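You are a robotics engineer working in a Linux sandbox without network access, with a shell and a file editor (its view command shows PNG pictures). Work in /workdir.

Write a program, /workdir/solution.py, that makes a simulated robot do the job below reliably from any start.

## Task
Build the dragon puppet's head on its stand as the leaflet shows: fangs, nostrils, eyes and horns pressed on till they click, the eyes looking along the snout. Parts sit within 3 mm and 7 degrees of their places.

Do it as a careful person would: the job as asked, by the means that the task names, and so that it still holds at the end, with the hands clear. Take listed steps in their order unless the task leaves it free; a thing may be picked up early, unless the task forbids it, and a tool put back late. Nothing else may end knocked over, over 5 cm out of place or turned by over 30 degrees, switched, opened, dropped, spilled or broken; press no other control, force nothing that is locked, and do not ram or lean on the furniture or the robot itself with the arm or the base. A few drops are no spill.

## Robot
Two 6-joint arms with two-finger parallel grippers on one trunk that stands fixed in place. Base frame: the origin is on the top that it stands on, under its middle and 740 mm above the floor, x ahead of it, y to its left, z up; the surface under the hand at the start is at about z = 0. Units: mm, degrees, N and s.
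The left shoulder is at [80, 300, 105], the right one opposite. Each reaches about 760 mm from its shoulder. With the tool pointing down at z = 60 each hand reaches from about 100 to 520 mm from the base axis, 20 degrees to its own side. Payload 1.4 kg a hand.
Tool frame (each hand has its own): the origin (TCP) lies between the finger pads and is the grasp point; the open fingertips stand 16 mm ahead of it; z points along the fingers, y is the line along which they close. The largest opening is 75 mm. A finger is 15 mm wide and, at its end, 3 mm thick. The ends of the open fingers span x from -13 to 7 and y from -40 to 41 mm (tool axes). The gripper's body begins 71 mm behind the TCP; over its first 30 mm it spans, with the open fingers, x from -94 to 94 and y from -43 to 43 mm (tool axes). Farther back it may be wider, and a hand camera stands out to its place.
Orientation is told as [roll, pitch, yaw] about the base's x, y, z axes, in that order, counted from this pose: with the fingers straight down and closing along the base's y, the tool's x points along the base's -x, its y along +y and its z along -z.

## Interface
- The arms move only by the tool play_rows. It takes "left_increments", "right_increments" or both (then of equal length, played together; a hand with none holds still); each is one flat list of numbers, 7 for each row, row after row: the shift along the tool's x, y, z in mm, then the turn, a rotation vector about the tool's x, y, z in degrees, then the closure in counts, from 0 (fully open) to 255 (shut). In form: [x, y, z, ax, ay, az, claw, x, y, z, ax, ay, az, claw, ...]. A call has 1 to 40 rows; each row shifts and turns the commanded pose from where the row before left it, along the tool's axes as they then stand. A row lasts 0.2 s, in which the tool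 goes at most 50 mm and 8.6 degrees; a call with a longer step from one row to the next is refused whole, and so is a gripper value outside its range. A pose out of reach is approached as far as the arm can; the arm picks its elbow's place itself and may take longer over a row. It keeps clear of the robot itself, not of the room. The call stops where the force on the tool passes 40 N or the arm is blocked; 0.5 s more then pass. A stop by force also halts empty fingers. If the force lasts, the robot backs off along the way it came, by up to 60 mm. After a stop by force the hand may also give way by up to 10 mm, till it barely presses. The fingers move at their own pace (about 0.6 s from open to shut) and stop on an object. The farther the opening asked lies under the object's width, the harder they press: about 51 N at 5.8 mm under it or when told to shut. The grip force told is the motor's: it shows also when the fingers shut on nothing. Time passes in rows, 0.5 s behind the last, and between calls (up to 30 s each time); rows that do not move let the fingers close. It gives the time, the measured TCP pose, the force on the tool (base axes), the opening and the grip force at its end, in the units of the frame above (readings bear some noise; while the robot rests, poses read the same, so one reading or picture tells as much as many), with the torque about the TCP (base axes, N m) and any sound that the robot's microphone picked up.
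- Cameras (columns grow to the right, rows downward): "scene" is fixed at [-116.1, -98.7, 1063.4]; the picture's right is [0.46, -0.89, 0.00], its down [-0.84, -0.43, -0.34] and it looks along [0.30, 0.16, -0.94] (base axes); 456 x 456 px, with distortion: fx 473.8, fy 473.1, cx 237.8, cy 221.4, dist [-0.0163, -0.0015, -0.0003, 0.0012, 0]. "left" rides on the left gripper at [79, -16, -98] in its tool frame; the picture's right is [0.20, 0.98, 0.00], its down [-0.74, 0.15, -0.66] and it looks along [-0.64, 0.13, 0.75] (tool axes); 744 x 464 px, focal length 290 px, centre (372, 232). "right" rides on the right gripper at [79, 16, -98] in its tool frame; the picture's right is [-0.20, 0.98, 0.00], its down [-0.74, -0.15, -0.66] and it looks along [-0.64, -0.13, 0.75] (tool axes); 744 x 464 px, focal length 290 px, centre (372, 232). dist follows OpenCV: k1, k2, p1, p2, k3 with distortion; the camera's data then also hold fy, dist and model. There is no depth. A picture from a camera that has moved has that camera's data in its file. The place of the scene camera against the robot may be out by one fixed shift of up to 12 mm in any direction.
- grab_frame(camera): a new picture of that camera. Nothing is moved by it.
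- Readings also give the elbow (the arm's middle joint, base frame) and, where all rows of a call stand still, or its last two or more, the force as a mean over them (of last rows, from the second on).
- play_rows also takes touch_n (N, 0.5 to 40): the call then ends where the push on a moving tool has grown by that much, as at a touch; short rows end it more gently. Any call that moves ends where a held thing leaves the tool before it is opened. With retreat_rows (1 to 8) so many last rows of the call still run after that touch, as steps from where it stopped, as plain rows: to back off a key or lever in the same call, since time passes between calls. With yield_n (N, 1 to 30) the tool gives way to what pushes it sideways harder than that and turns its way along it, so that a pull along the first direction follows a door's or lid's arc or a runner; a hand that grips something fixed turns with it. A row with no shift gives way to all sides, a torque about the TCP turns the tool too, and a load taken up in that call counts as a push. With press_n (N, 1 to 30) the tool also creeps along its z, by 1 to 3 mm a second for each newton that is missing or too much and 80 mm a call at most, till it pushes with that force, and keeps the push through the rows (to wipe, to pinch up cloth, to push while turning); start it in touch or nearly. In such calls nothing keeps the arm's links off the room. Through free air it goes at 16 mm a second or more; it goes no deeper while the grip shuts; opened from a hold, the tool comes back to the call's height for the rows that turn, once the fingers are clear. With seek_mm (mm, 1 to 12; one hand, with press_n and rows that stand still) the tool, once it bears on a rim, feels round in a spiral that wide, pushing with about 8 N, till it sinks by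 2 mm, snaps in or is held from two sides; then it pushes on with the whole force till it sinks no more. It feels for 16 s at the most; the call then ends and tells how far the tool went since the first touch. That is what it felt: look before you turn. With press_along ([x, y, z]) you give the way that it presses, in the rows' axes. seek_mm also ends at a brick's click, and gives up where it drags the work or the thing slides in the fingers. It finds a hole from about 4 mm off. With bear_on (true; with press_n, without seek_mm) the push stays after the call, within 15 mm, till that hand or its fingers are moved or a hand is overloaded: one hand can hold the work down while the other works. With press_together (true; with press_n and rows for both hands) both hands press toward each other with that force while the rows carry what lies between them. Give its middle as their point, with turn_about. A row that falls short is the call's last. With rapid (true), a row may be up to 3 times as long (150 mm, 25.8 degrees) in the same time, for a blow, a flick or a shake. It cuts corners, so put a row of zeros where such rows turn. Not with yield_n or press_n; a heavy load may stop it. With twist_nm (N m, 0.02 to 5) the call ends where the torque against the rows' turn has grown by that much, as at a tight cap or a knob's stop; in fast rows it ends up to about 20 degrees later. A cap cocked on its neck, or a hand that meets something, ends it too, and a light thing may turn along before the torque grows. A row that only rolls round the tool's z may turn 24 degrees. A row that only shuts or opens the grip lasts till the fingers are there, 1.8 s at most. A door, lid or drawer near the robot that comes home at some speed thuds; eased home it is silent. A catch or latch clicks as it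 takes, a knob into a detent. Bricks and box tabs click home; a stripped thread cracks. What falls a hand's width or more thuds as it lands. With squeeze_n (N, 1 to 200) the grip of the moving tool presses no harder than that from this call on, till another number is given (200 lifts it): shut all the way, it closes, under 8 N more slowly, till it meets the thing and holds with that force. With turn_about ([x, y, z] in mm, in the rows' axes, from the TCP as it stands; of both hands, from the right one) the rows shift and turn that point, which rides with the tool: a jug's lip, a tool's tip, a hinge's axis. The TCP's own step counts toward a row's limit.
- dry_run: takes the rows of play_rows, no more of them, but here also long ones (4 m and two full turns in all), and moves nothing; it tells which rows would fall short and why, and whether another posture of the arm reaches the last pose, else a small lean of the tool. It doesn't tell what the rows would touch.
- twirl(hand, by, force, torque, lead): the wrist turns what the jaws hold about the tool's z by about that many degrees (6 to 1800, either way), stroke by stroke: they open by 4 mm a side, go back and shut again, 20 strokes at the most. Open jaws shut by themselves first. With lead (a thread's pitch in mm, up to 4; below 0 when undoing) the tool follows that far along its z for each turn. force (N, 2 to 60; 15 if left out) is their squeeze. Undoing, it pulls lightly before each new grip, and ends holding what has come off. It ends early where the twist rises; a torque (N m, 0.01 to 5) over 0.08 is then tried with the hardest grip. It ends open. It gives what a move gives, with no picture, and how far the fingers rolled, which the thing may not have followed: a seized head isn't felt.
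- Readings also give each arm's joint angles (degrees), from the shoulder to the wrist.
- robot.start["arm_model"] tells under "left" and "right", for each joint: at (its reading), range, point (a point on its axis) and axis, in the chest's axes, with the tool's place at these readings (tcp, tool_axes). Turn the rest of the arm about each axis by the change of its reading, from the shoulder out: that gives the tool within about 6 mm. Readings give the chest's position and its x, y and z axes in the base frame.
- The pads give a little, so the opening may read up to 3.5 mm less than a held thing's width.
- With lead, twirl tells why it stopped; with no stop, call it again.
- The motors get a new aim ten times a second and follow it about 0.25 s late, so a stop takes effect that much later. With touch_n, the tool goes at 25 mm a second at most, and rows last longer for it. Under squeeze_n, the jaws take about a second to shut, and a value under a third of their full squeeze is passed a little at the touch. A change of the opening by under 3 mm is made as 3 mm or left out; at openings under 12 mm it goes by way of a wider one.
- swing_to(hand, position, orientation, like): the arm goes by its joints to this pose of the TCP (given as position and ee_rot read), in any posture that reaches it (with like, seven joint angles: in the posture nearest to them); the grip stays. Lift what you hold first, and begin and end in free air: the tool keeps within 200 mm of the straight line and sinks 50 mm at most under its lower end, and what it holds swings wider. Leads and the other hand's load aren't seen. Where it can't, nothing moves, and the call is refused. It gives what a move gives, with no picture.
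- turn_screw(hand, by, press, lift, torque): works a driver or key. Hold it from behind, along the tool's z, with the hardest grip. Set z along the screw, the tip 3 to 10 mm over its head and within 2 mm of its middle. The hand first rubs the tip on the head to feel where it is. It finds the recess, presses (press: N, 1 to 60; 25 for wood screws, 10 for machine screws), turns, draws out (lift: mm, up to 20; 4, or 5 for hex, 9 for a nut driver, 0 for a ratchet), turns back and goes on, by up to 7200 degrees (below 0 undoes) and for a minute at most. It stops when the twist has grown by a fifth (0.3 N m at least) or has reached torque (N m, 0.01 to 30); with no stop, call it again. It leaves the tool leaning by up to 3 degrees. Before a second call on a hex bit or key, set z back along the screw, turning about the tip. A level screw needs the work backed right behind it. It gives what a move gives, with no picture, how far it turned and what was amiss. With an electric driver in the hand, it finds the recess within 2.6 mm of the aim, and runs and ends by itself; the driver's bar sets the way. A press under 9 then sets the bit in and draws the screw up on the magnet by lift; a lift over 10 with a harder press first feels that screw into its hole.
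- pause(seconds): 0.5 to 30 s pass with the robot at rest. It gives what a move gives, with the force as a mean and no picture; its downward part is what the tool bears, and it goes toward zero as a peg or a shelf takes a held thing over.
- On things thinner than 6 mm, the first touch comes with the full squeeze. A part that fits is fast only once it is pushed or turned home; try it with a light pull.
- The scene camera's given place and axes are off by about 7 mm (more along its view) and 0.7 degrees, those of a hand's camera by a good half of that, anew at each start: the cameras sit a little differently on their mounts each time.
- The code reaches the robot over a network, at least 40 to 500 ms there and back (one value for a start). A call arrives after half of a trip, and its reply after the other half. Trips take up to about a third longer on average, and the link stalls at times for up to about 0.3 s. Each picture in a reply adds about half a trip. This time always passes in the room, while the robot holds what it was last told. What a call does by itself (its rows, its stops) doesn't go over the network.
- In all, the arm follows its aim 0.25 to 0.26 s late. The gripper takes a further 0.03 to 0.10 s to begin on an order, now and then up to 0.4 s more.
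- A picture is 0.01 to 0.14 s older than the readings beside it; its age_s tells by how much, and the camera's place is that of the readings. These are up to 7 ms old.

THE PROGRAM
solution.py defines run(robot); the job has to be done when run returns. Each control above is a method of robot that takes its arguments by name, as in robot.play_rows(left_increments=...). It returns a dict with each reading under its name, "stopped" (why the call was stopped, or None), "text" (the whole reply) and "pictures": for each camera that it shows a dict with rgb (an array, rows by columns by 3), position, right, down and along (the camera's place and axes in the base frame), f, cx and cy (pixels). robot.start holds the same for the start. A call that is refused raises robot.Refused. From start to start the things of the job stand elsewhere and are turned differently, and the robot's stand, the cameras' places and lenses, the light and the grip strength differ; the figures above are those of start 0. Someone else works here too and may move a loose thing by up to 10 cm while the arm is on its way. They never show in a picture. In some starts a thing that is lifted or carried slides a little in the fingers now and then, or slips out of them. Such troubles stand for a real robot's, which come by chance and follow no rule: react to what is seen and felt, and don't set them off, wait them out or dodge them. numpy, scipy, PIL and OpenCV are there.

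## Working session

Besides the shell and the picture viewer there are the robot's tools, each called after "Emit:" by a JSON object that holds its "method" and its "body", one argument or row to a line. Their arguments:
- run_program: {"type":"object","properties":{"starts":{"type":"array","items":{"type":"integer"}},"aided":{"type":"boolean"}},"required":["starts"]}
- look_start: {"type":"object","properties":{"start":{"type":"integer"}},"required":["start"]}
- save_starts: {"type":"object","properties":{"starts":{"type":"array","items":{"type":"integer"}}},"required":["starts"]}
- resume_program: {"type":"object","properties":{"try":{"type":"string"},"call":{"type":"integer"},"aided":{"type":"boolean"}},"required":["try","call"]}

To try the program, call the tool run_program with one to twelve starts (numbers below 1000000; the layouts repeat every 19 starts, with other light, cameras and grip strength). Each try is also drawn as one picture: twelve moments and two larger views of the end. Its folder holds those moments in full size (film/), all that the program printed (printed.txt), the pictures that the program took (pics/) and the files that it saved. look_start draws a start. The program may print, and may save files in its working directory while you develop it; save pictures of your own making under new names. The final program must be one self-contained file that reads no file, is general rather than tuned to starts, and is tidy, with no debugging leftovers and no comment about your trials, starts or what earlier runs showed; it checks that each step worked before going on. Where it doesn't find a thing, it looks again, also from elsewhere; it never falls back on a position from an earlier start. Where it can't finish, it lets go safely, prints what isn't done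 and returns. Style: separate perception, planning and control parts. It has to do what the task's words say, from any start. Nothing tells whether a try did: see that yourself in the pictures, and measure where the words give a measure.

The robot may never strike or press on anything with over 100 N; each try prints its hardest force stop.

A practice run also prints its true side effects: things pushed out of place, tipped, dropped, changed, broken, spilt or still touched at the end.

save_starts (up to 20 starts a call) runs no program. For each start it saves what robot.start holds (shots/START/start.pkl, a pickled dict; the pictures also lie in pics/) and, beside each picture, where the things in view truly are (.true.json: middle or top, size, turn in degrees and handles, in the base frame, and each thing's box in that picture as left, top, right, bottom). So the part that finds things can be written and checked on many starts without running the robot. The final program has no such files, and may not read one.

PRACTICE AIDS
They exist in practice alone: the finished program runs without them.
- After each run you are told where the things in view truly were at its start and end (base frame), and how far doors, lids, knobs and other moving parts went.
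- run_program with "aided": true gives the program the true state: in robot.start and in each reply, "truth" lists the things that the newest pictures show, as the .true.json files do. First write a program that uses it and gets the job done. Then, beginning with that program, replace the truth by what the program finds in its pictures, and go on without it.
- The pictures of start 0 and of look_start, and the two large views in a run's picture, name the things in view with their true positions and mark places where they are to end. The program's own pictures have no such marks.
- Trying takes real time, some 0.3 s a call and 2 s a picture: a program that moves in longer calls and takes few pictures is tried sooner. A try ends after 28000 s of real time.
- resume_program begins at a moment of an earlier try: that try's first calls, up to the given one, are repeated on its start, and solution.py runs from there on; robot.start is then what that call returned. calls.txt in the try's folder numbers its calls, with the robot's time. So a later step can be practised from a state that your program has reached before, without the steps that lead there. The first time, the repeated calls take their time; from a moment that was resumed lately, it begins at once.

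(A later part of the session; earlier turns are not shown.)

Emit:
{"method": "run_program", "body": {
  "starts": [4009,4010,4013,4014,4017,4019,4021,4022,4025,4027,4024,4011]
}}

```text
start 4009: the program ran to its end; ended at 3005 s after 1129 calls; force stops 0; side effects: none; picture: runs/043_start4009/film.png
truly, at the start (base frame, mm): lower jaw middle [345.0, 372.0, 28.0], turned -90.0 degrees; red tongue middle [198.0, 429.0, 14.0], turned -120.0 degrees; dragon skull middle [440.0, 379.0, 44.0], turned -90.0 degrees; yellow locking pin middle [328.0, -61.0, 15.0], turned -108.0 degrees; orange snout crest middle [410.0, -145.0, 31.0], turned -90.0 degrees; red neck frill middle [465.0, -195.0, 48.0], turned -90.0 degrees; purple ear middle [410.0, -220.0, 36.0], turned -90.0 degrees; purple ear middle [410.0, -270.0, 36.0], turned -90.0 degrees; white fang middle [298.0, 338.0, 15.0], turned -34.0 degrees; white fang middle [217.0, 43.0, 15.0], turned 46.0 degrees; white fang middle [208.0, 295.0, 15.0], turned -4.0 degrees; lime nostril middle [151.0, -183.0, 6.0], turned 71.0 degrees; round eye middle [358.0, -363.0, 13.0], turned 84.0 degrees; yellow horn middle [295.0, -100.0, 15.0], turned 65.0 degrees; lime nostril middle [328.0, -162.0, 15.0], turned 37.0 degrees; round eye middle [338.0, -268.0, 22.0], turned -21.0 degrees
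truly, at the end (base frame, mm): lower jaw middle [370.0, 87.0, 83.0], turned -90.0 degrees; red tongue middle [370.0, 163.0, 87.0], turned -90.0 degrees; dragon skull middle [370.0, 91.0, 117.0], turned -90.0 degrees; yellow locking pin middle [360.0, -8.0, 92.0], turned -90.0 degrees; orange snout crest middle [369.0, 152.0, 133.0], turned -90.0 degrees; red neck frill middle [465.0, -195.0, 48.0], turned -90.0 degrees; purple ear middle [410.0, -220.0, 36.0], turned -90.0 degrees; purple ear middle [410.0, -270.0, 36.0], turned -90.0 degrees; white fang middle [353.0, 143.0, 91.0], turned 16.0 degrees; white fang middle [353.0, 183.0, 91.0], turned -179.0 degrees; lime nostril middle [382.0, 197.0, 130.0], turned 141.0 degrees; round eye middle [358.0, -363.0, 13.0], turned 84.0 degrees; yellow horn middle [295.0, -100.0, 15.0], turned 65.0 degrees; lime nostril middle [-18.0, 181.0, 8.0], turned -167.0 degrees; round eye middle [338.0, -268.0, 22.0], turned -21.0 degrees; yellow horn middle [247.0, -207.0, 15.0], turned -47.0 degrees
Trying anew: the left arm was stopped: stopped in row 32 (left hand): the held thing left the tool; the commanded pose is now the measured one.
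Giving up: no nostril is in sight. Not done: nostril, eye, eye, ear, ear, horn, horn, frill.

start 4010: the program ran to its end; ended at 3561 s after 1529 calls; force stops 0; side effects: none; picture: runs/043_start4010/film.png
truly, at the start (base frame, mm): lower jaw middle [345.0, 272.0, 28.0], turned -90.0 degrees; red tongue middle [205.0, 277.0, 14.0], turned 124.0 degrees; dragon skull middle [478.0, 359.0, 38.0], turned -61.0 degrees; yellow locking pin middle [177.0, -183.0, 11.0], turned 95.0 degrees; orange snout crest middle [410.0, -245.0, 31.0], turned -90.0 degrees; red neck frill middle [465.0, -295.0, 48.0], turned -90.0 degrees; purple ear middle [410.0, -320.0, 36.0], turned -90.0 degrees; purple ear middle [410.0, -370.0, 36.0], turned -90.0 degrees; white fang middle [281.0, -52.0, 15.0], turned 24.0 degrees; white fang middle [255.0, -61.0, 15.0], turned -7.0 degrees; white fang middle [234.0, 195.0, 15.0], turned 72.0 degrees; white fang middle [192.0, -68.0, 8.0], turned -120.0 degrees; lime nostril middle [338.0, -341.0, 15.0], turned -139.0 degrees; round eye middle [208.0, -396.0, 22.0], turned -155.0 degrees; yellow horn middle [333.0, -464.0, 6.0], turned 127.0 degrees; lime nostril middle [133.0, -231.0, 6.0], turned -41.0 degrees
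truly, at the end (base frame, mm): lower jaw middle [370.0, -13.0, 83.0], turned -90.0 degrees; red tongue middle [370.0, 63.0, 87.0], turned -91.0 degrees; dragon skull middle [370.0, -9.0, 117.0], turned -91.0 degrees; yellow locking pin middle [358.0, -108.0, 92.0], turned -90.0 degrees; orange snout crest middle [371.0, 53.0, 133.0], turned -91.0 degrees; red neck frill middle [368.0, -119.0, 168.0], turned 179.0 degrees; purple ear middle [351.0, -83.0, 156.0], turned 89.0 degrees; purple ear middle [387.0, -82.0, 156.0], turned 89.0 degrees; lime nostril middle [360.0, 98.0, 130.0], turned -65.0 degrees; round eye middle [385.0, -9.0, 155.0], turned -90.0 degrees; yellow horn middle [353.0, -47.0, 168.0], turned -99.0 degrees; lime nostril middle [385.0, 97.0, 130.0], turned -19.0 degrees; round eye middle [355.0, -8.0, 155.0], turned -91.0 degrees; yellow horn middle [387.0, -48.0, 168.0], turned -74.0 degrees
Trying anew: the left arm cannot go on.
The head is built.

start 4013: the program ran to its end; ended at 4098 s after 1812 calls; force stops 0; side effects: none; picture: runs/043_start4013/film.png
truly, at the start (base frame, mm): lower jaw middle [338.0, 547.0, 28.0], turned -79.0 degrees; red tongue middle [196.0, 488.0, 14.0], turned 161.0 degrees; dragon skull middle [440.0, 479.0, 44.0], turned -90.0 degrees; yellow locking pin middle [207.0, 115.0, 14.0], turned 41.0 degrees; orange snout crest middle [410.0, -45.0, 31.0], turned -90.0 degrees; red neck frill middle [465.0, -95.0, 48.0], turned -90.0 degrees; purple ear middle [410.0, -120.0, 36.0], turned -90.0 degrees; purple ear middle [410.0, -170.0, 36.0], turned -90.0 degrees; white fang middle [213.0, 429.0, 15.0], turned 86.0 degrees; white fang middle [257.0, 121.0, 15.0], turned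 62.0 degrees; white fang middle [294.0, 150.0, 15.0], turned -50.0 degrees; white fang middle [307.0, 389.0, 15.0], turned 60.0 degrees; lime nostril middle [297.0, 2.0, 15.0], turned 11.0 degrees; round eye middle [111.0, -57.0, 13.0], turned 75.0 degrees; yellow horn middle [386.0, -131.0, 15.0], turned 18.0 degrees; lime nostril middle [292.0, -221.0, 15.0], turned -4.0 degrees
truly, at the end (base frame, mm): lower jaw middle [371.0, 187.0, 83.0], turned -90.0 degrees; red tongue middle [370.0, 263.0, 87.0], turned -89.0 degrees; dragon skull middle [371.0, 191.0, 117.0], turned -90.0 degrees; yellow locking pin middle [360.0, 92.0, 92.0], turned -90.0 degrees; orange snout crest middle [371.0, 252.0, 133.0], turned 90.0 degrees; red neck frill middle [372.0, 80.0, 168.0], turned 180.0 degrees; purple ear middle [352.0, 117.0, 156.0], turned -90.0 degrees; purple ear middle [389.0, 118.0, 156.0], turned -90.0 degrees; lime nostril middle [359.0, 297.0, 130.0], turned 75.0 degrees; round eye middle [356.0, 191.0, 155.0], turned -90.0 degrees; yellow horn middle [354.0, 152.0, 168.0], turned -122.0 degrees; lime nostril middle [384.0, 297.0, 130.0], turned 140.0 degrees; round eye middle [386.0, 191.0, 155.0], turned -92.0 degrees; yellow horn middle [388.0, 152.0, 168.0], turned 120.0 degrees
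Trying anew: the fang is no longer there.
Trying anew: the fang is not where it was.
Trying anew: the fang is not where it was.
Trying anew: the fang is not where it was.
Trying anew: the pin does not go in.
Trying anew: the right arm has met something.
Trying anew: the left arm is held back.
Trying anew: the horn is not where it was.
Trying anew: the horn is not where it was.
The head is built.

start 4014: the program ran to its end; ended at 3602 s after 1560 calls; force stops 0; side effects: none; picture: runs/043_start4014/film.png
truly, at the start (base frame, mm): lower jaw middle [345.0, 372.0, 28.0], turned -90.0 degrees; red tongue middle [255.0, 425.0, 14.0], turned -90.0 degrees; dragon skull middle [515.0, 319.0, 34.0], turned 91.0 degrees; yellow locking pin middle [290.0, 19.0, 15.0], turned -157.0 degrees; orange snout crest middle [410.0, -145.0, 31.0], turned -90.0 degrees; red neck frill middle [465.0, -195.0, 48.0], turned -90.0 degrees; purple ear middle [410.0, -220.0, 36.0], turned -90.0 degrees; purple ear middle [410.0, -270.0, 36.0], turned -90.0 degrees; white fang middle [209.0, 333.0, 15.0], turned -39.0 degrees; white fang middle [183.0, -36.0, 6.0], turned -90.0 degrees; white fang middle [290.0, 404.0, 15.0], turned -67.0 degrees; white fang middle [250.0, 32.0, 15.0], turned 57.0 degrees; lime nostril middle [261.0, -279.0, 15.0], turned 7.0 degrees; round eye middle [380.0, -262.0, 22.0], turned -23.0 degrees; yellow horn middle [141.0, -178.0, 6.0], turned 172.0 degrees; lime nostril middle [241.0, -240.0, 15.0], turned 94.0 degrees
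truly, at the end (base frame, mm): lower jaw middle [371.0, 87.0, 83.0], turned -90.0 degrees; red tongue middle [370.0, 163.0, 87.0], turned -90.0 degrees; dragon skull middle [372.0, 91.0, 117.0], turned -90.0 degrees; yellow locking pin middle [360.0, -7.0, 92.0], turned -90.0 degrees; orange snout crest middle [372.0, 153.0, 133.0], turned -91.0 degrees; red neck frill middle [371.0, -19.0, 168.0], turned 179.0 degrees; purple ear middle [389.0, 18.0, 156.0], turned -90.0 degrees; purple ear middle [353.0, 17.0, 156.0], turned -90.0 degrees; lime nostril middle [360.0, 197.0, 130.0], turned 113.0 degrees; round eye middle [357.0, 91.0, 155.0], turned -90.0 degrees; yellow horn middle [388.0, 52.0, 168.0], turned 156.0 degrees; lime nostril middle [385.0, 197.0, 130.0], turned 81.0 degrees; round eye middle [387.0, 91.0, 155.0], turned -91.0 degrees; yellow horn middle [354.0, 52.0, 168.0], turned -142.0 degrees
Trying anew: the right arm does not get there.
Trying anew: the right arm is held back.
Trying anew: the right arm is held back.
The head is built.

start 4017: the program ran to its end; ended at 3576 s after 1342 calls; force stops 0; side effects: none; picture: runs/043_start4017/film.png
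truly, at the start (base frame, mm): lower jaw middle [345.0, 222.0, 28.0], turned -90.0 degrees; red tongue middle [204.0, 246.0, 14.0], turned -31.0 degrees; dragon skull middle [440.0, 229.0, 44.0], turned -90.0 degrees; yellow locking pin middle [227.0, -219.0, 15.0], turned -162.0 degrees; orange snout crest middle [410.0, -295.0, 31.0], turned -90.0 degrees; red neck frill middle [465.0, -345.0, 48.0], turned -90.0 degrees; purple ear middle [410.0, -370.0, 36.0], turned -90.0 degrees; purple ear middle [410.0, -420.0, 36.0], turned -90.0 degrees; white fang middle [215.0, 146.0, 15.0], turned -88.0 degrees; white fang middle [283.0, 241.0, 15.0], turned 86.0 degrees; white fang middle [245.0, 188.0, 15.0], turned 66.0 degrees; white fang middle [250.0, 20.0, 18.0], turned -90.0 degrees; lime nostril middle [361.0, -476.0, 15.0], turned -133.0 degrees; round eye middle [310.0, -503.0, 13.0], turned 86.0 degrees; yellow horn middle [213.0, -444.0, 16.0], turned 33.0 degrees; lime nostril middle [368.0, -313.0, 15.0], turned -169.0 degrees
truly, at the end (base frame, mm): lower jaw middle [370.0, -63.0, 83.0], turned -90.0 degrees; red tongue middle [370.0, 13.0, 87.0], turned -90.0 degrees; dragon skull middle [371.0, -60.0, 117.0], turned -90.0 degrees; orange snout crest middle [371.0, 2.0, 133.0], turned -90.0 degrees; red neck frill middle [371.0, -171.0, 168.0], turned 0.0 degrees; purple ear middle [353.0, -134.0, 156.0], turned 90.0 degrees; purple ear middle [389.0, -133.0, 156.0], turned 90.0 degrees; white fang middle [386.0, 33.0, 91.0], turned 166.0 degrees; lime nostril middle [358.0, 46.0, 130.0], turned -63.0 degrees; round eye middle [356.0, -60.0, 155.0], turned -89.0 degrees; yellow horn middle [388.0, -99.0, 168.0], turned 151.0 degrees; lime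 nostril middle [383.0, 46.0, 130.0], turned 166.0 degrees; round eye middle [386.0, -60.0, 155.0], turned -89.0 degrees; yellow horn middle [354.0, -99.0, 168.0], turned -165.0 degrees
Trying anew: the nostril is no longer there.
Trying anew: there is no room for a hand to push.
Trying anew: the nostril is not where it was.
The head is built.

start 4019: the program ran to its end; ended at 3957 s after 1746 calls; force stops 0; side effects: none; picture: runs/043_start4019/film.png
truly, at the start (base frame, mm): lower jaw middle [312.0, 320.0, 28.0], turned -78.0 degrees; red tongue middle [220.0, 329.0, 14.0], turned 92.0 degrees; dragon skull middle [440.0, 279.0, 44.0], turned -90.0 degrees; orange snout crest middle [410.0, -245.0, 31.0], turned -90.0 degrees; red neck frill middle [465.0, -295.0, 48.0], turned -90.0 degrees; purple ear middle [410.0, -320.0, 36.0], turned -90.0 degrees; purple ear middle [410.0, -370.0, 36.0], turned -90.0 degrees; white fang middle [392.0, 365.0, 15.0], turned -39.0 degrees; white fang middle [185.0, 273.0, 6.0], turned -151.0 degrees; lime nostril middle [318.0, -315.0, 15.0], turned 76.0 degrees; round eye middle [366.0, -418.0, 22.0], turned -7.0 degrees; yellow horn middle [281.0, -464.0, 6.0], turned -143.0 degrees; lime nostril middle [274.0, -303.0, 15.0], turned -141.0 degrees; yellow horn middle [251.0, -262.0, 16.0], turned -78.0 degrees; blue felt board middle [350.0, -5.0, 15.0], turned -90.0 degrees; head stand middle [370.0, -5.0, 42.0], turned -90.0 degrees
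truly, at the end (base frame, mm): lower jaw middle [370.0, -13.0, 83.0], turned -90.0 degrees; red tongue middle [370.0, 63.0, 87.0], turned -90.0 degrees; dragon skull middle [371.0, -9.0, 117.0], turned -90.0 degrees; yellow locking pin middle [359.0, -108.0, 92.0], turned -90.0 degrees; orange snout crest middle [371.0, 53.0, 133.0], turned -90.0 degrees; red neck frill middle [370.0, -119.0, 168.0], turned 180.0 degrees; purple ear middle [352.0, -83.0, 156.0], turned 90.0 degrees; purple ear middle [388.0, -82.0, 156.0], turned 90.0 degrees; white fang middle [387.0, 83.0, 91.0], turned -148.0 degrees; white fang middle [387.0, 43.0, 91.0], turned -105.0 degrees; lime nostril middle [384.0, 97.0, 130.0], turned 162.0 degrees; round eye middle [356.0, -8.0, 155.0], turned -91.0 degrees; yellow horn middle [353.0, -47.0, 168.0], turned -17.0 degrees; lime nostril middle [359.0, 98.0, 130.0], turned 168.0 degrees; round eye middle [386.0, -9.0, 155.0], turned -89.0 degrees; yellow horn middle [387.0, -48.0, 168.0], turned -81.0 degrees
Trying anew: the fang is not where it was.
Trying anew: the fang is not where it was.
Trying anew: the fang is not where it was.
Trying anew: the fang is not where it was.
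Trying anew: the fang is not where it was.
Trying anew: no way to get at the pin.
The head is built.

start 4021: the program ran to its end; ended at 3141 s after 1442 calls; force stops 0; side effects: none; picture: runs/043_start4021/film.png
truly, at the start (base frame, mm): lower jaw middle [345.0, 322.0, 28.0], turned -90.0 degrees; red tongue middle [232.0, 356.0, 14.0], turned 88.0 degrees; dragon skull middle [447.0, 371.0, 44.0], turned -99.0 degrees; yellow locking pin middle [224.0, -118.0, 15.0], turned -3.0 degrees; orange snout crest middle [410.0, -195.0, 31.0], turned -90.0 degrees; red neck frill middle [465.0, -245.0, 48.0], turned -90.0 degrees; purple ear middle [410.0, -270.0, 36.0], turned -90.0 degrees; purple ear middle [410.0, -320.0, 36.0], turned -90.0 degrees; white fang middle [148.0, 28.0, 6.0], turned -93.0 degrees; white fang middle [193.0, 308.0, 9.0], turned 114.0 degrees; white fang middle [194.0, -63.0, 10.0], turned -136.0 degrees; lime nostril middle [257.0, -174.0, 15.0], turned -73.0 degrees; round eye middle [144.0, -173.0, 13.0], turned 107.0 degrees; yellow horn middle [340.0, -432.0, 6.0], turned 91.0 degrees; lime nostril middle [286.0, -241.0, 15.0], turned -110.0 degrees; round eye middle [363.0, -233.0, 22.0], turned -10.0 degrees
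truly, at the end (base frame, mm): lower jaw middle [370.0, 37.0, 83.0], turned -90.0 degrees; dragon skull middle [371.0, 42.0, 117.0], turned -90.0 degrees; yellow locking pin middle [359.0, -57.0, 92.0], turned -90.0 degrees; orange snout crest middle [371.0, 103.0, 133.0], turned -90.0 degrees; red neck frill middle [370.0, -69.0, 168.0], turned 180.0 degrees; purple ear middle [352.0, -33.0, 156.0], turned -90.0 degrees; purple ear middle [389.0, -32.0, 156.0], turned 90.0 degrees; lime nostril middle [384.0, 148.0, 130.0], turned -153.0 degrees; round eye middle [356.0, 42.0, 155.0], turned -91.0 degrees; yellow horn middle [388.0, 3.0, 168.0], turned 5.0 degrees; lime nostril middle [359.0, 148.0, 130.0], turned -16.0 degrees; round eye middle [386.0, 42.0, 155.0], turned -90.0 degrees; yellow horn middle [354.0, 3.0, 168.0], turned -134.0 degrees
Trying anew: the jaw is no longer there.
The head is built.

start 4022: the program ran to its end; ended at 3207 s after 1403 calls; force stops 0; side effects: none; picture: runs/043_start4022/film.png
truly, at the start (base frame, mm): lower jaw middle [345.0, 372.0, 28.0], turned -90.0 degrees; red tongue middle [255.0, 425.0, 14.0], turned -90.0 degrees; dragon skull middle [440.0, 379.0, 44.0], turned -90.0 degrees; yellow locking pin middle [214.0, -56.0, 15.0], turned -169.0 degrees; orange snout crest middle [410.0, -145.0, 31.0], turned -90.0 degrees; red neck frill middle [465.0, -195.0, 48.0], turned -90.0 degrees; purple ear middle [410.0, -220.0, 36.0], turned -90.0 degrees; purple ear middle [410.0, -270.0, 36.0], turned -90.0 degrees; white fang middle [215.0, 417.0, 15.0], turned -95.0 degrees; white fang middle [286.0, -54.0, 15.0], turned 72.0 degrees; white fang middle [282.0, 317.0, 15.0], turned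 -160.0 degrees; white fang middle [208.0, 298.0, 15.0], turned -49.0 degrees; lime nostril middle [118.0, -177.0, 6.0], turned 26.0 degrees; round eye middle [357.0, -181.0, 22.0], turned 169.0 degrees; yellow horn middle [327.0, -307.0, 16.0], turned -74.0 degrees; lime nostril middle [233.0, -275.0, 15.0], turned -3.0 degrees
truly, at the end (base frame, mm): lower jaw middle [371.0, 87.0, 83.0], turned -90.0 degrees; red tongue middle [370.0, 163.0, 87.0], turned -89.0 degrees; dragon skull middle [371.0, 91.0, 117.0], turned -90.0 degrees; yellow locking pin middle [360.0, -8.0, 92.0], turned -91.0 degrees; orange snout crest middle [371.0, 152.0, 133.0], turned -90.0 degrees; red neck frill middle [371.0, -20.0, 168.0], turned 180.0 degrees; purple ear middle [389.0, 17.0, 156.0], turned -90.0 degrees; purple ear middle [353.0, 18.0, 156.0], turned -90.0 degrees; lime nostril middle [384.0, 197.0, 130.0], turned 98.0 degrees; round eye middle [356.0, 91.0, 155.0], turned -90.0 degrees; yellow horn middle [388.0, 52.0, 168.0], turned -150.0 degrees; lime nostril middle [359.0, 197.0, 130.0], turned 93.0 degrees; round eye middle [386.0, 91.0, 155.0], turned -90.0 degrees; yellow horn middle [354.0, 52.0, 168.0], turned 165.0 degrees
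Trying anew: the pin does not go in.
The head is built.

start 4025: the program ran to its end; ended at 3174 s after 1414 calls; force stops 0; side effects: none; picture: runs/043_start4025/film.png
truly, at the start (base frame, mm): lower jaw middle [345.0, 472.0, 28.0], turned -90.0 degrees; red tongue middle [255.0, 525.0, 14.0], turned -90.0 degrees; dragon skull middle [440.0, 479.0, 44.0], turned -90.0 degrees; yellow locking pin middle [233.0, 19.0, 15.0], turned 158.0 degrees; orange snout crest middle [410.0, -45.0, 31.0], turned -90.0 degrees; red neck frill middle [465.0, -95.0, 48.0], turned -90.0 degrees; purple ear middle [410.0, -120.0, 36.0], turned -90.0 degrees; purple ear middle [410.0, -170.0, 36.0], turned -90.0 degrees; white fang middle [209.0, 412.0, 15.0], turned 23.0 degrees; white fang middle [211.0, 520.0, 15.0], turned -16.0 degrees; white fang middle [281.0, 406.0, 15.0], turned -77.0 degrees; white fang middle [188.0, 75.0, 6.0], turned 27.0 degrees; lime nostril middle [185.0, -79.0, 6.0], turned -38.0 degrees; round eye middle [206.0, -190.0, 22.0], turned -11.0 degrees; yellow horn middle [374.0, -270.0, 6.0], turned 134.0 degrees; lime nostril middle [385.0, -36.0, 15.0], turned -174.0 degrees
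truly, at the end (base frame, mm): lower jaw middle [370.0, 187.0, 83.0], turned -90.0 degrees; red tongue middle [370.0, 263.0, 87.0], turned -90.0 degrees; dragon skull middle [371.0, 191.0, 117.0], turned -90.0 degrees; orange snout crest middle [370.0, 253.0, 133.0], turned -90.0 degrees; red neck frill middle [372.0, 81.0, 168.0], turned 0.0 degrees; white fang middle [353.0, 283.0, 91.0], turned 172.0 degrees; white fang middle [353.0, 243.0, 91.0], turned -151.0 degrees; lime nostril middle [383.0, 297.0, 130.0], turned 60.0 degrees; round eye middle [356.0, 191.0, 155.0], turned -90.0 degrees; yellow horn middle [388.0, 152.0, 168.0], turned -88.0 degrees; lime nostril middle [358.0, 297.0, 130.0], turned 153.0 degrees; round eye middle [386.0, 191.0, 155.0], turned -89.0 degrees; yellow horn middle [354.0, 152.0, 168.0], turned -155.0 degrees
Trying anew: the fang is no longer there.
Trying anew: the fang is not where it was.
The head is built.

start 4027: the program ran to its end; ended at 3198 s after 1440 calls; force stops 0; side effects: none; picture: runs/043_start4027/film.png
truly, at the start (base frame, mm): lower jaw middle [345.0, 372.0, 28.0], turned -90.0 degrees; red tongue middle [255.0, 425.0, 14.0], turned -90.0 degrees; dragon skull middle [440.0, 379.0, 44.0], turned -90.0 degrees; yellow locking pin middle [302.0, -60.0, 15.0], turned 108.0 degrees; orange snout crest middle [410.0, -145.0, 31.0], turned -90.0 degrees; red neck frill middle [465.0, -195.0, 48.0], turned -90.0 degrees; purple ear middle [410.0, -220.0, 36.0], turned -90.0 degrees; purple ear middle [410.0, -270.0, 36.0], turned -90.0 degrees; white fang middle [203.0, 38.0, 15.0], turned -74.0 degrees; white fang middle [229.0, -1.0, 15.0], turned 19.0 degrees; lime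 nostril middle [201.0, -217.0, 15.0], turned -135.0 degrees; round eye middle [289.0, -365.0, 13.0], turned 69.0 degrees; yellow horn middle [342.0, -335.0, 15.0], turned -33.0 degrees; lime nostril middle [353.0, -178.0, 15.0], turned 56.0 degrees; round eye middle [363.0, -271.0, 22.0], turned 57.0 degrees; yellow horn middle [281.0, -214.0, 15.0], turned -4.0 degrees
truly, at the end (base frame, mm): lower jaw middle [370.0, 87.0, 83.0], turned -90.0 degrees; red tongue middle [370.0, 163.0, 87.0], turned -90.0 degrees; dragon skull middle [370.0, 91.0, 117.0], turned -90.0 degrees; yellow locking pin middle [359.0, -8.0, 92.0], turned -90.0 degrees; orange snout crest middle [370.0, 153.0, 133.0], turned -91.0 degrees; red neck frill middle [369.0, -20.0, 168.0], turned 179.0 degrees; purple ear middle [387.0, 18.0, 156.0], turned -90.0 degrees; purple ear middle [352.0, 18.0, 156.0], turned -90.0 degrees; lime nostril middle [383.0, 197.0, 130.0], turned -122.0 degrees; round eye middle [385.0, 91.0, 155.0], turned -91.0 degrees; yellow horn middle [353.0, 52.0, 168.0], turned 173.0 degrees; lime nostril middle [358.0, 197.0, 130.0], turned 162.0 degrees; round eye middle [355.0, 91.0, 155.0], turned -89.0 degrees; yellow horn middle [387.0, 52.0, 168.0], turned 162.0 degrees
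Trying anew: the left arm has met something.
Trying anew: the right arm does not get there.
The head is built.

start 4024: the program ran to its end; ended at 3821 s after 1659 calls; force stops 0; side effects: none; picture: runs/043_start4024/film.png
truly, at the start (base frame, mm): lower jaw middle [368.0, 229.0, 28.0], turned -81.0 degrees; red tongue middle [255.0, 225.0, 14.0], turned -90.0 degrees; dragon skull middle [475.0, 182.0, 43.0], turned 83.0 degrees; yellow locking pin middle [269.0, -289.0, 15.0], turned 156.0 degrees; orange snout crest middle [410.0, -345.0, 31.0], turned -90.0 degrees; red neck frill middle [465.0, -395.0, 48.0], turned -90.0 degrees; purple ear middle [410.0, -420.0, 36.0], turned -90.0 degrees; purple ear middle [410.0, -470.0, 36.0], turned -90.0 degrees; white fang middle [224.0, 93.0, 15.0], turned 30.0 degrees; white fang middle [289.0, 152.0, 15.0], turned -29.0 degrees; white fang middle [193.0, -197.0, 6.0], turned -70.0 degrees; white fang middle [218.0, -160.0, 15.0], turned 80.0 degrees; lime nostril middle [202.0, -485.0, 15.0], turned -162.0 degrees; round eye middle [206.0, -286.0, 22.0], turned -54.0 degrees; yellow horn middle [386.0, -506.0, 15.0], turned -23.0 degrees; round eye middle [188.0, -380.0, 13.0], turned -180.0 degrees
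truly, at the end (base frame, mm): lower jaw middle [370.0, -113.0, 83.0], turned -90.0 degrees; red tongue middle [370.0, -38.0, 87.0], turned -90.0 degrees; dragon skull middle [371.0, -109.0, 117.0], turned -90.0 degrees; yellow locking pin middle [359.0, -208.0, 92.0], turned -90.0 degrees; orange snout crest middle [371.0, -48.0, 133.0], turned -90.0 degrees; red neck frill middle [371.0, -220.0, 168.0], turned 0.0 degrees; purple ear middle [351.0, -183.0, 156.0], turned 90.0 degrees; purple ear middle [388.0, -183.0, 156.0], turned 90.0 degrees; white fang middle [354.0, -17.0, 91.0], turned -134.0 degrees; white fang middle [354.0, -57.0, 91.0], turned 164.0 degrees; lime nostril middle [384.0, -3.0, 130.0], turned -21.0 degrees; round eye middle [386.0, -109.0, 155.0], turned -91.0 degrees; yellow horn middle [354.0, -148.0, 168.0], turned 128.0 degrees; lime nostril middle [359.0, -3.0, 130.0], turned -21.0 degrees; round eye middle [356.0, -109.0, 155.0], turned -89.0 degrees; yellow horn middle [388.0, -148.0, 168.0], turned -43.0 degrees
Trying anew: there is no room for a hand to push.
Trying anew: the fang is not where it was.
Trying anew: the right arm has met something.
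Trying anew: the fang is not where it was.
Trying anew: the right arm has met something.
Trying anew: there is no room for a hand to push.
The head is built.

start 4011: the program ran to its end; ended at 4431 s after 1678 calls; force stops 1, the hardest at 40 N; side effects: none; picture: runs/043_start4011/film.png
truly, at the start (base frame, mm): lower jaw middle [345.0, 472.0, 28.0], turned -90.0 degrees; red tongue middle [216.0, 524.0, 14.0], turned 165.0 degrees; dragon skull middle [440.0, 479.0, 44.0], turned -90.0 degrees; yellow locking pin middle [298.0, 55.0, 15.0], turned 4.0 degrees; orange snout crest middle [410.0, -45.0, 31.0], turned -90.0 degrees; red neck frill middle [465.0, -95.0, 48.0], turned -90.0 degrees; purple ear middle [410.0, -120.0, 36.0], turned -90.0 degrees; purple ear middle [410.0, -170.0, 36.0], turned -90.0 degrees; white fang middle [188.0, 443.0, 6.0], turned 30.0 degrees; white fang middle [246.0, 101.0, 15.0], turned 23.0 degrees; white fang middle [275.0, 457.0, 15.0], turned 83.0 degrees; white fang middle [215.0, 96.0, 15.0], turned -24.0 degrees; lime nostril middle [298.0, -140.0, 15.0], turned -81.0 degrees; round eye middle [211.0, -283.0, 12.0], turned 159.0 degrees; yellow horn middle [155.0, -26.0, 6.0], turned -178.0 degrees; lime nostril middle [345.0, -37.0, 15.0], turned 94.0 degrees
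truly, at the end (base frame, mm): lower jaw middle [371.0, 187.0, 83.0], turned -90.0 degrees; red tongue middle [370.0, 264.0, 87.0], turned -89.0 degrees; dragon skull middle [372.0, 191.0, 117.0], turned -90.0 degrees; yellow locking pin middle [361.0, 92.0, 92.0], turned -91.0 degrees; orange snout crest middle [372.0, 253.0, 133.0], turned -90.0 degrees; red neck frill middle [372.0, 80.0, 168.0], turned 0.0 degrees; purple ear middle [389.0, 117.0, 156.0], turned -90.0 degrees; purple ear middle [353.0, 118.0, 156.0], turned -90.0 degrees; white fang middle [354.0, 283.0, 91.0], turned -33.0 degrees; white fang middle [354.0, 243.0, 91.0], turned 177.0 degrees; lime nostril middle [359.0, 297.0, 130.0], turned -12.0 degrees; round eye middle [357.0, 191.0, 155.0], turned -90.0 degrees; yellow horn middle [388.0, 152.0, 168.0], turned -147.0 degrees; lime nostril middle [384.0, 297.0, 130.0], turned 130.0 degrees; round eye middle [387.0, 191.0, 155.0], turned -92.0 degrees; yellow horn middle [354.0, 152.0, 168.0], turned -96.0 degrees
Trying anew: the fang is no longer there.
Trying anew: the left arm has met something.
Trying anew: the fang is no longer there.
Trying anew: the left arm has met something.
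Trying anew: the left arm has met something.
Trying anew: the left arm was stopped: stopped in row 1 (left hand): the force on the tool passed its limit at 40 N (the readings are from after the stop); the commanded pose is now the measured one.
Trying anew: the left arm has met something.
The head is built.
```

```bash
cd /workdir; cmp solution.py tmp/final_v4.py && cmp solution.py runs/043_start4011/solution.py && echo same; cat fv.py; python3 fv.py 043 4010 4013 4014 4017 4019 4021
```

```text
same
"""fv.py BATCH starts...: crops of the mouth from the last pictures"""
import sys,glob,re,cv2,numpy as np,json
DY={2:100,4:100,16:100,1:-100,10:-100,14:-100,8:-150,15:-200,12:-50}
rows=[]
for s in map(int,sys.argv[2:]):
    run=f'runs/{sys.argv[1]}_start{s}'
    fs=sorted(glob.glob(run+'/pics/*_left.png')+glob.glob(run+'/pics/*_right.png'),key=lambda f:int(re.search(r'pics/(\d+)',f)[1]))[-110:]
    P=np.array([371,163+DY.get(s%19,0),97.])
    opts=[]
    for k,f in enumerate(fs):
        j=json.load(open(f[:-4]+'.json'))
        d=P-np.array(j['position']); r=np.linalg.norm(d)
        c=np.array([d@j['right'],d@j['down'],d@j['along']])
        if c[2]<30: continue
        u,v=j['cx']+j['f']*c[0]/c[2],j['cy']+j['f']*c[1]/c[2]
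        if not(70<u<674 and 40<v<424): continue
        el=np.degrees(np.arcsin(-d[2]/r))
        opts.append((max(el,12)+r/10-k*0.1,f,u,v,c[2],j,d))
    opts.sort(key=lambda o:o[0]); out=[]; dirs=[]
    for sc,f,u,v,z,j,d in opts:
        h=d[:2]/np.linalg.norm(d[:2])
        if any(h@e>0.93 for e in dirs): continue
        dirs.append(h)
        im=cv2.imread(f); up=np.array([j['right'][2],j['down'][2]])
        a=np.degrees(np.arctan2(up[0],-up[1]))
        M=cv2.getRotationMatrix2D((u,v),a,1.9*z/j['f']); M[:,2]+=[150-u,75-v]
        im=cv2.warpAffine(im,M,(300,150),flags=cv2.INTER_CUBIC)
        im=(255*(im/255.)**0.7).astype(np.uint8)
        cv2.putText(im,f"{s} {f.split('/')[-1][:-4]}",(3,12),0,0.42,(255,255,255),1)
        out.append(im)
        if len(out)==4: break
    out+=[np.zeros((150,300,3),np.uint8)]*(4-len(out)); rows.append(np.hstack(out))
cv2.imwrite('tmp/a.png',np.vstack(rows))
```

View /workdir/tmp/a.png

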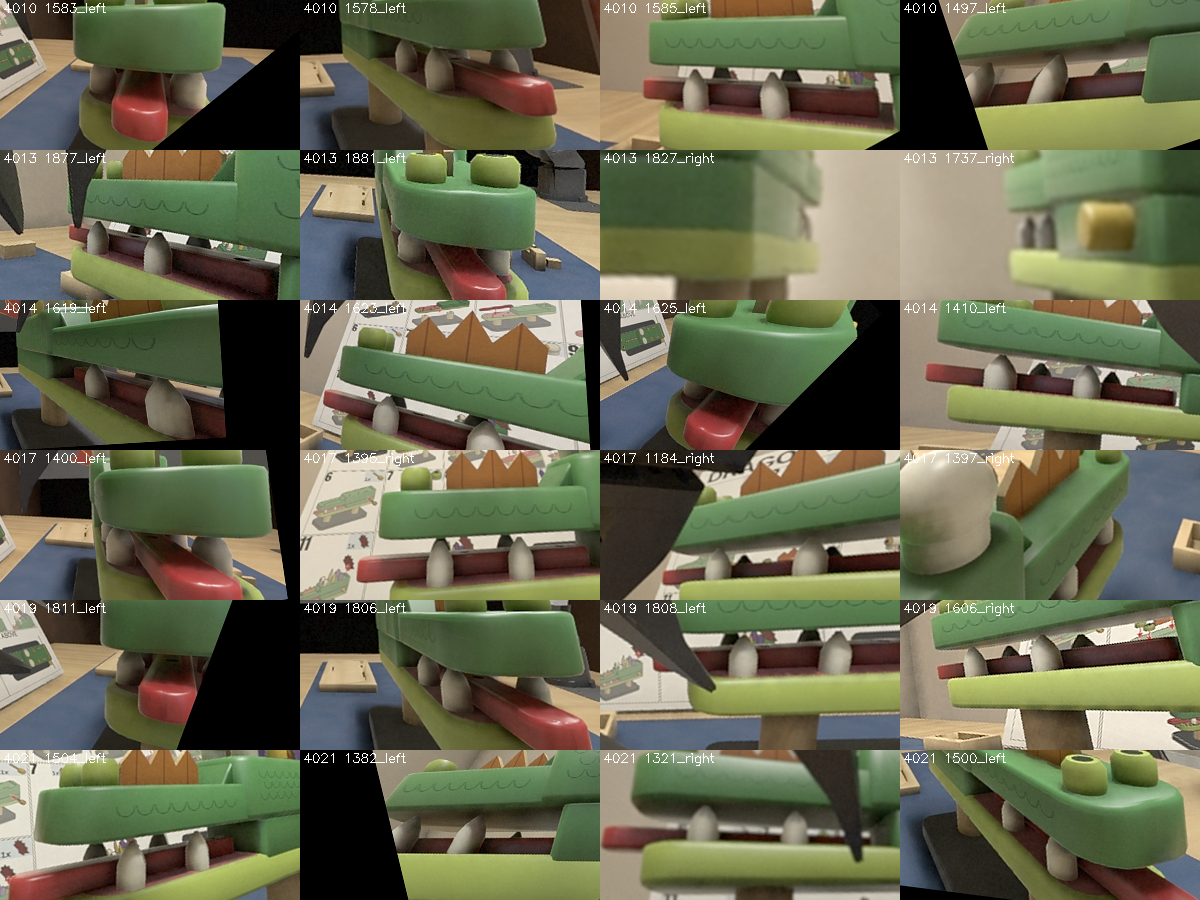

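```bash
cd /workdir && cmp solution.py tmp/final_v4.py && echo same && python3 fv.py 043 4022 4025 4027 4024 4011 && ls runs/043_start4025 runs/043_start4017 && ls runs/043_start4025/pics | tail -20 && ls runs/043_start4017/pics | tail -20
```

```text
same
runs/043_start4017:
calls.txt
film
film.png
pics
printed.txt
solution.py

runs/043_start4025:
calls.txt
film
film.png
pics
printed.txt
solution.py
968_right.json
968_right.png
971_left.json
971_left.png
973_left.json
973_left.png
975_left.json
975_left.png
978_left.json
978_left.png
980_left.json
980_left.png
985_left.json
985_left.png
992_left.json
992_left.png
994_left.json
994_left.png
997_right.json
997_right.png
968_right.json
968_right.png
971_right.json
971_right.png
974_right.json
974_right.png
982_right.json
982_right.png
984_right.json
984_right.png
987_right.json
987_right.png
991_right.json
991_right.png
993_right.json
993_right.png
995_right.json
995_right.png
998_right.json
998_right.png
```

View /workdir/tmp/a.png

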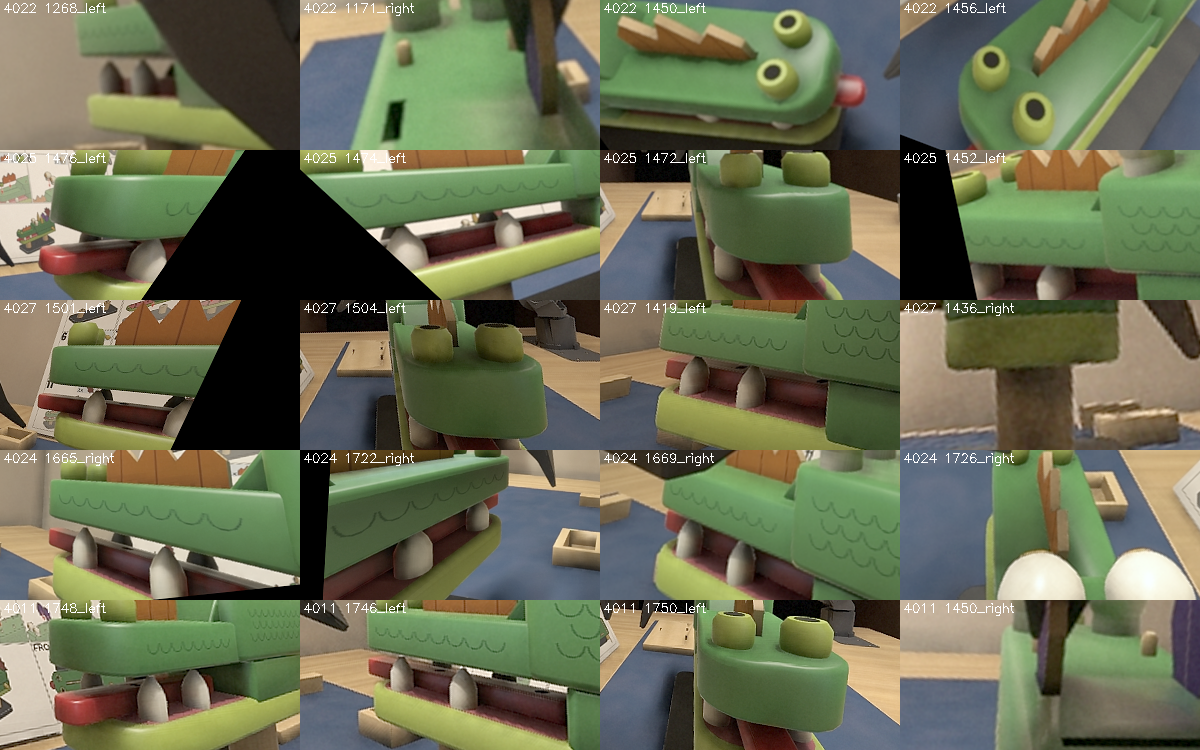

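View /workdir/runs/043_start4025/film.png

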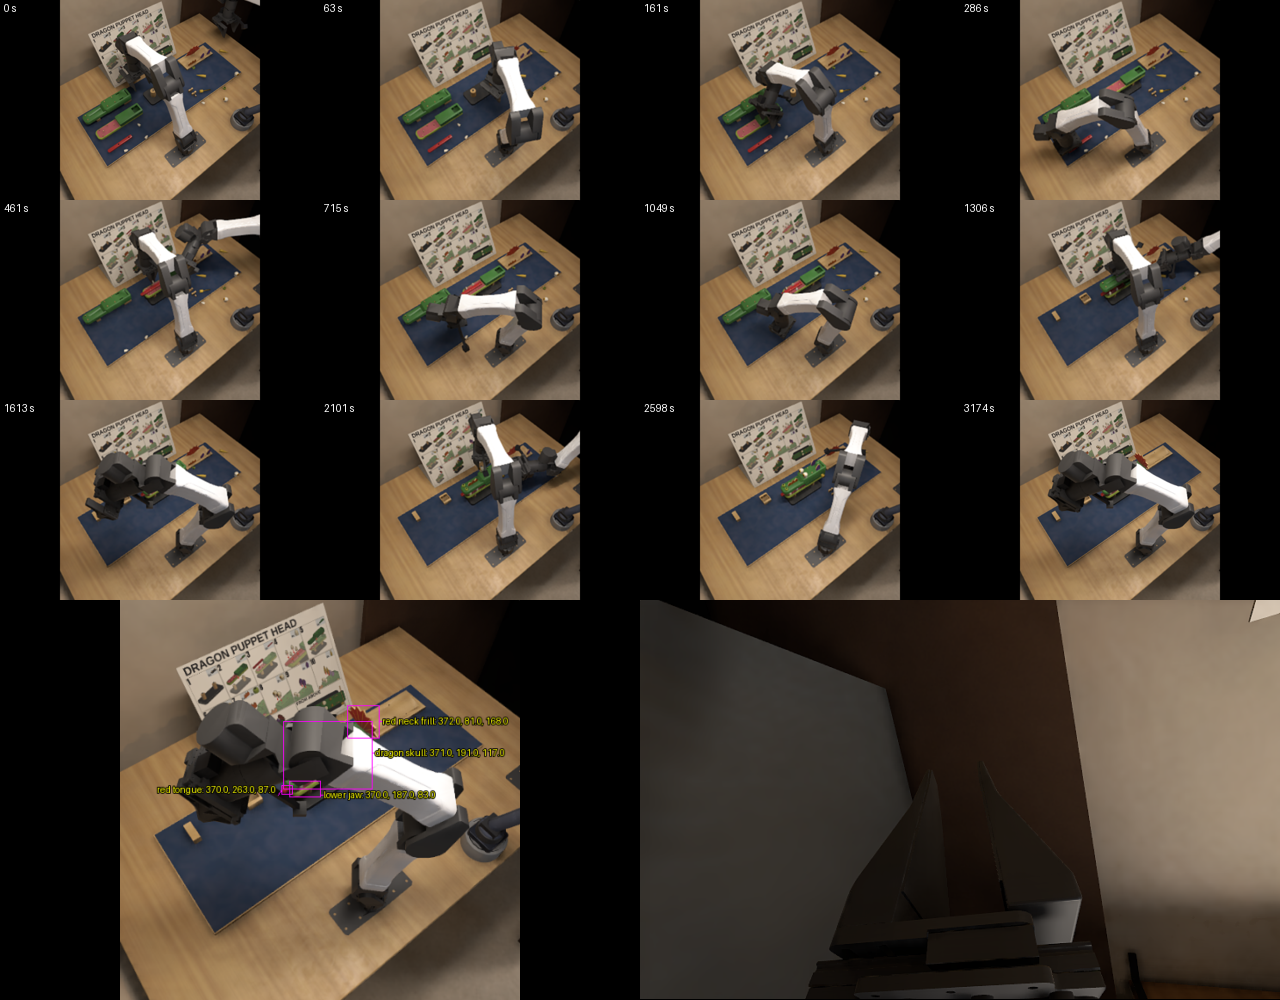

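View /workdir/runs/043_start4017/film.png

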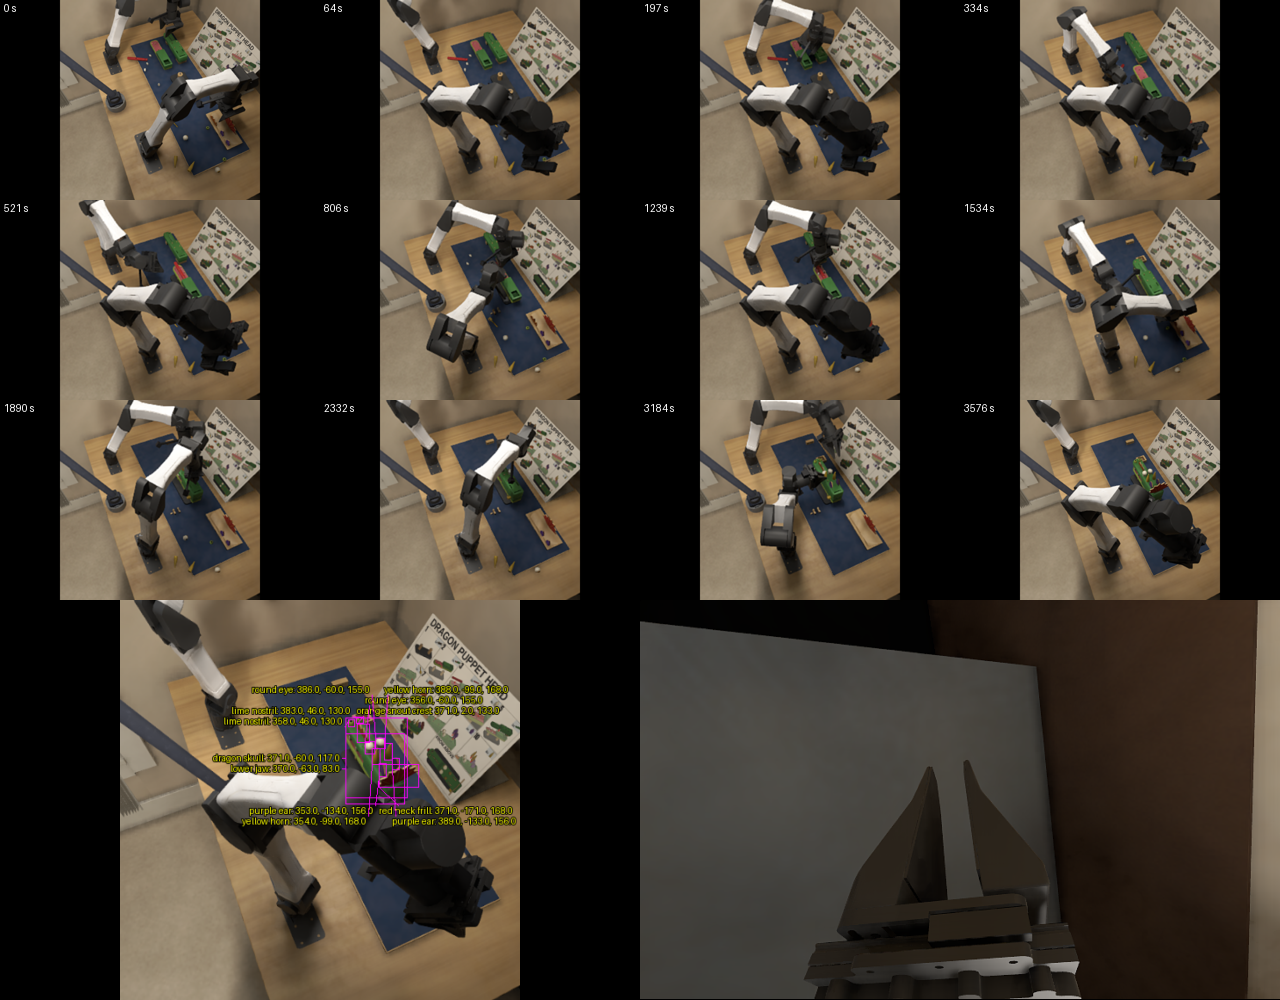

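```bash
cd /workdir && cat pm.py && cat fv.py && for s in 4025 4017; do echo == $s; cat runs/043_start$s/printed.txt | tail -40; ls runs/043_start$s/pics | grep png | sed 's/_.*//' | sort -n | tail -1; done
```

```text
"""pm.py RUN lo hi [scale] [cols]: montage of an unaided run's pictures"""
import sys,glob,re,cv2,numpy as np,json
from mont import mont
run,lo,hi=sys.argv[1],int(sys.argv[2]),int(sys.argv[3])
scale=float(sys.argv[4]) if len(sys.argv)>4 else 0.36
cols=int(sys.argv[5]) if len(sys.argv)>5 else 5
fs=sorted(glob.glob(f'runs/{run}/pics/*.png'),key=lambda f:int(re.search(r'pics/(\d+)',f)[1]))
ims=[]
for f in fs:
    n=int(re.search(r'pics/(\d+)',f)[1])
    if lo<=n<=hi:
        im=cv2.imread(f); 
        if 'scene' not in f: im=np.ascontiguousarray(im[::-1,::-1])
        im=(255*(im/255.)**0.75).astype(np.uint8)
        cv2.putText(im,f.split('/')[-1][:-4],(5,45),0,1.4,(255,255,255),3)
        ims.append(im)
print(len(ims))
mont(ims,cols,scale=scale)
"""fv.py BATCH starts...: crops of the mouth from the last pictures"""
import sys,glob,re,cv2,numpy as np,json
DY={2:100,4:100,16:100,1:-100,10:-100,14:-100,8:-150,15:-200,12:-50}
rows=[]
for s in map(int,sys.argv[2:]):
    run=f'runs/{sys.argv[1]}_start{s}'
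    fs=sorted(glob.glob(run+'/pics/*_left.png')+glob.glob(run+'/pics/*_right.png'),key=lambda f:int(re.search(r'pics/(\d+)',f)[1]))[-110:]
    P=np.array([371,163+DY.get(s%19,0),97.])
    opts=[]
    for k,f in enumerate(fs):
        j=json.load(open(f[:-4]+'.json'))
        d=P-np.array(j['position']); r=np.linalg.norm(d)
        c=np.array([d@j['right'],d@j['down'],d@j['along']])
        if c[2]<30: continue
        u,v=j['cx']+j['f']*c[0]/c[2],j['cy']+j['f']*c[1]/c[2]
        if not(70<u<674 and 40<v<424): continue
        el=np.degrees(np.arcsin(-d[2]/r))
        opts.append((max(el,12)+r/10-k*0.1,f,u,v,c[2],j,d))
    opts.sort(key=lambda o:o[0]); out=[]; dirs=[]
    for sc,f,u,v,z,j,d in opts:
        h=d[:2]/np.linalg.norm(d[:2])
        if any(h@e>0.93 for e in dirs): continue
        dirs.append(h)
        im=cv2.imread(f); up=np.array([j['right'][2],j['down'][2]])
        a=np.degrees(np.arctan2(up[0],-up[1]))
        M=cv2.getRotationMatrix2D((u,v),a,1.9*z/j['f']); M[:,2]+=[150-u,75-v]
        im=cv2.warpAffine(im,M,(300,150),flags=cv2.INTER_CUBIC)
        im=(255*(im/255.)**0.7).astype(np.uint8)
        cv2.putText(im,f"{s} {f.split('/')[-1][:-4]}",(3,12),0,0.42,(255,255,255),1)
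        out.append(im)
        if len(out)==4: break
    out+=[np.zeros((150,300,3),np.uint8)]*(4-len(out)); rows.append(np.hstack(out))
cv2.imwrite('tmp/a.png',np.vstack(rows))
== 4025
Trying anew: the fang is no longer there.
Trying anew: the fang is not where it was.
The head is built.
1482
== 4017
Trying anew: the nostril is no longer there.
Trying anew: there is no room for a hand to push.
Trying anew: the nostril is not where it was.
The head is built.
1413
```

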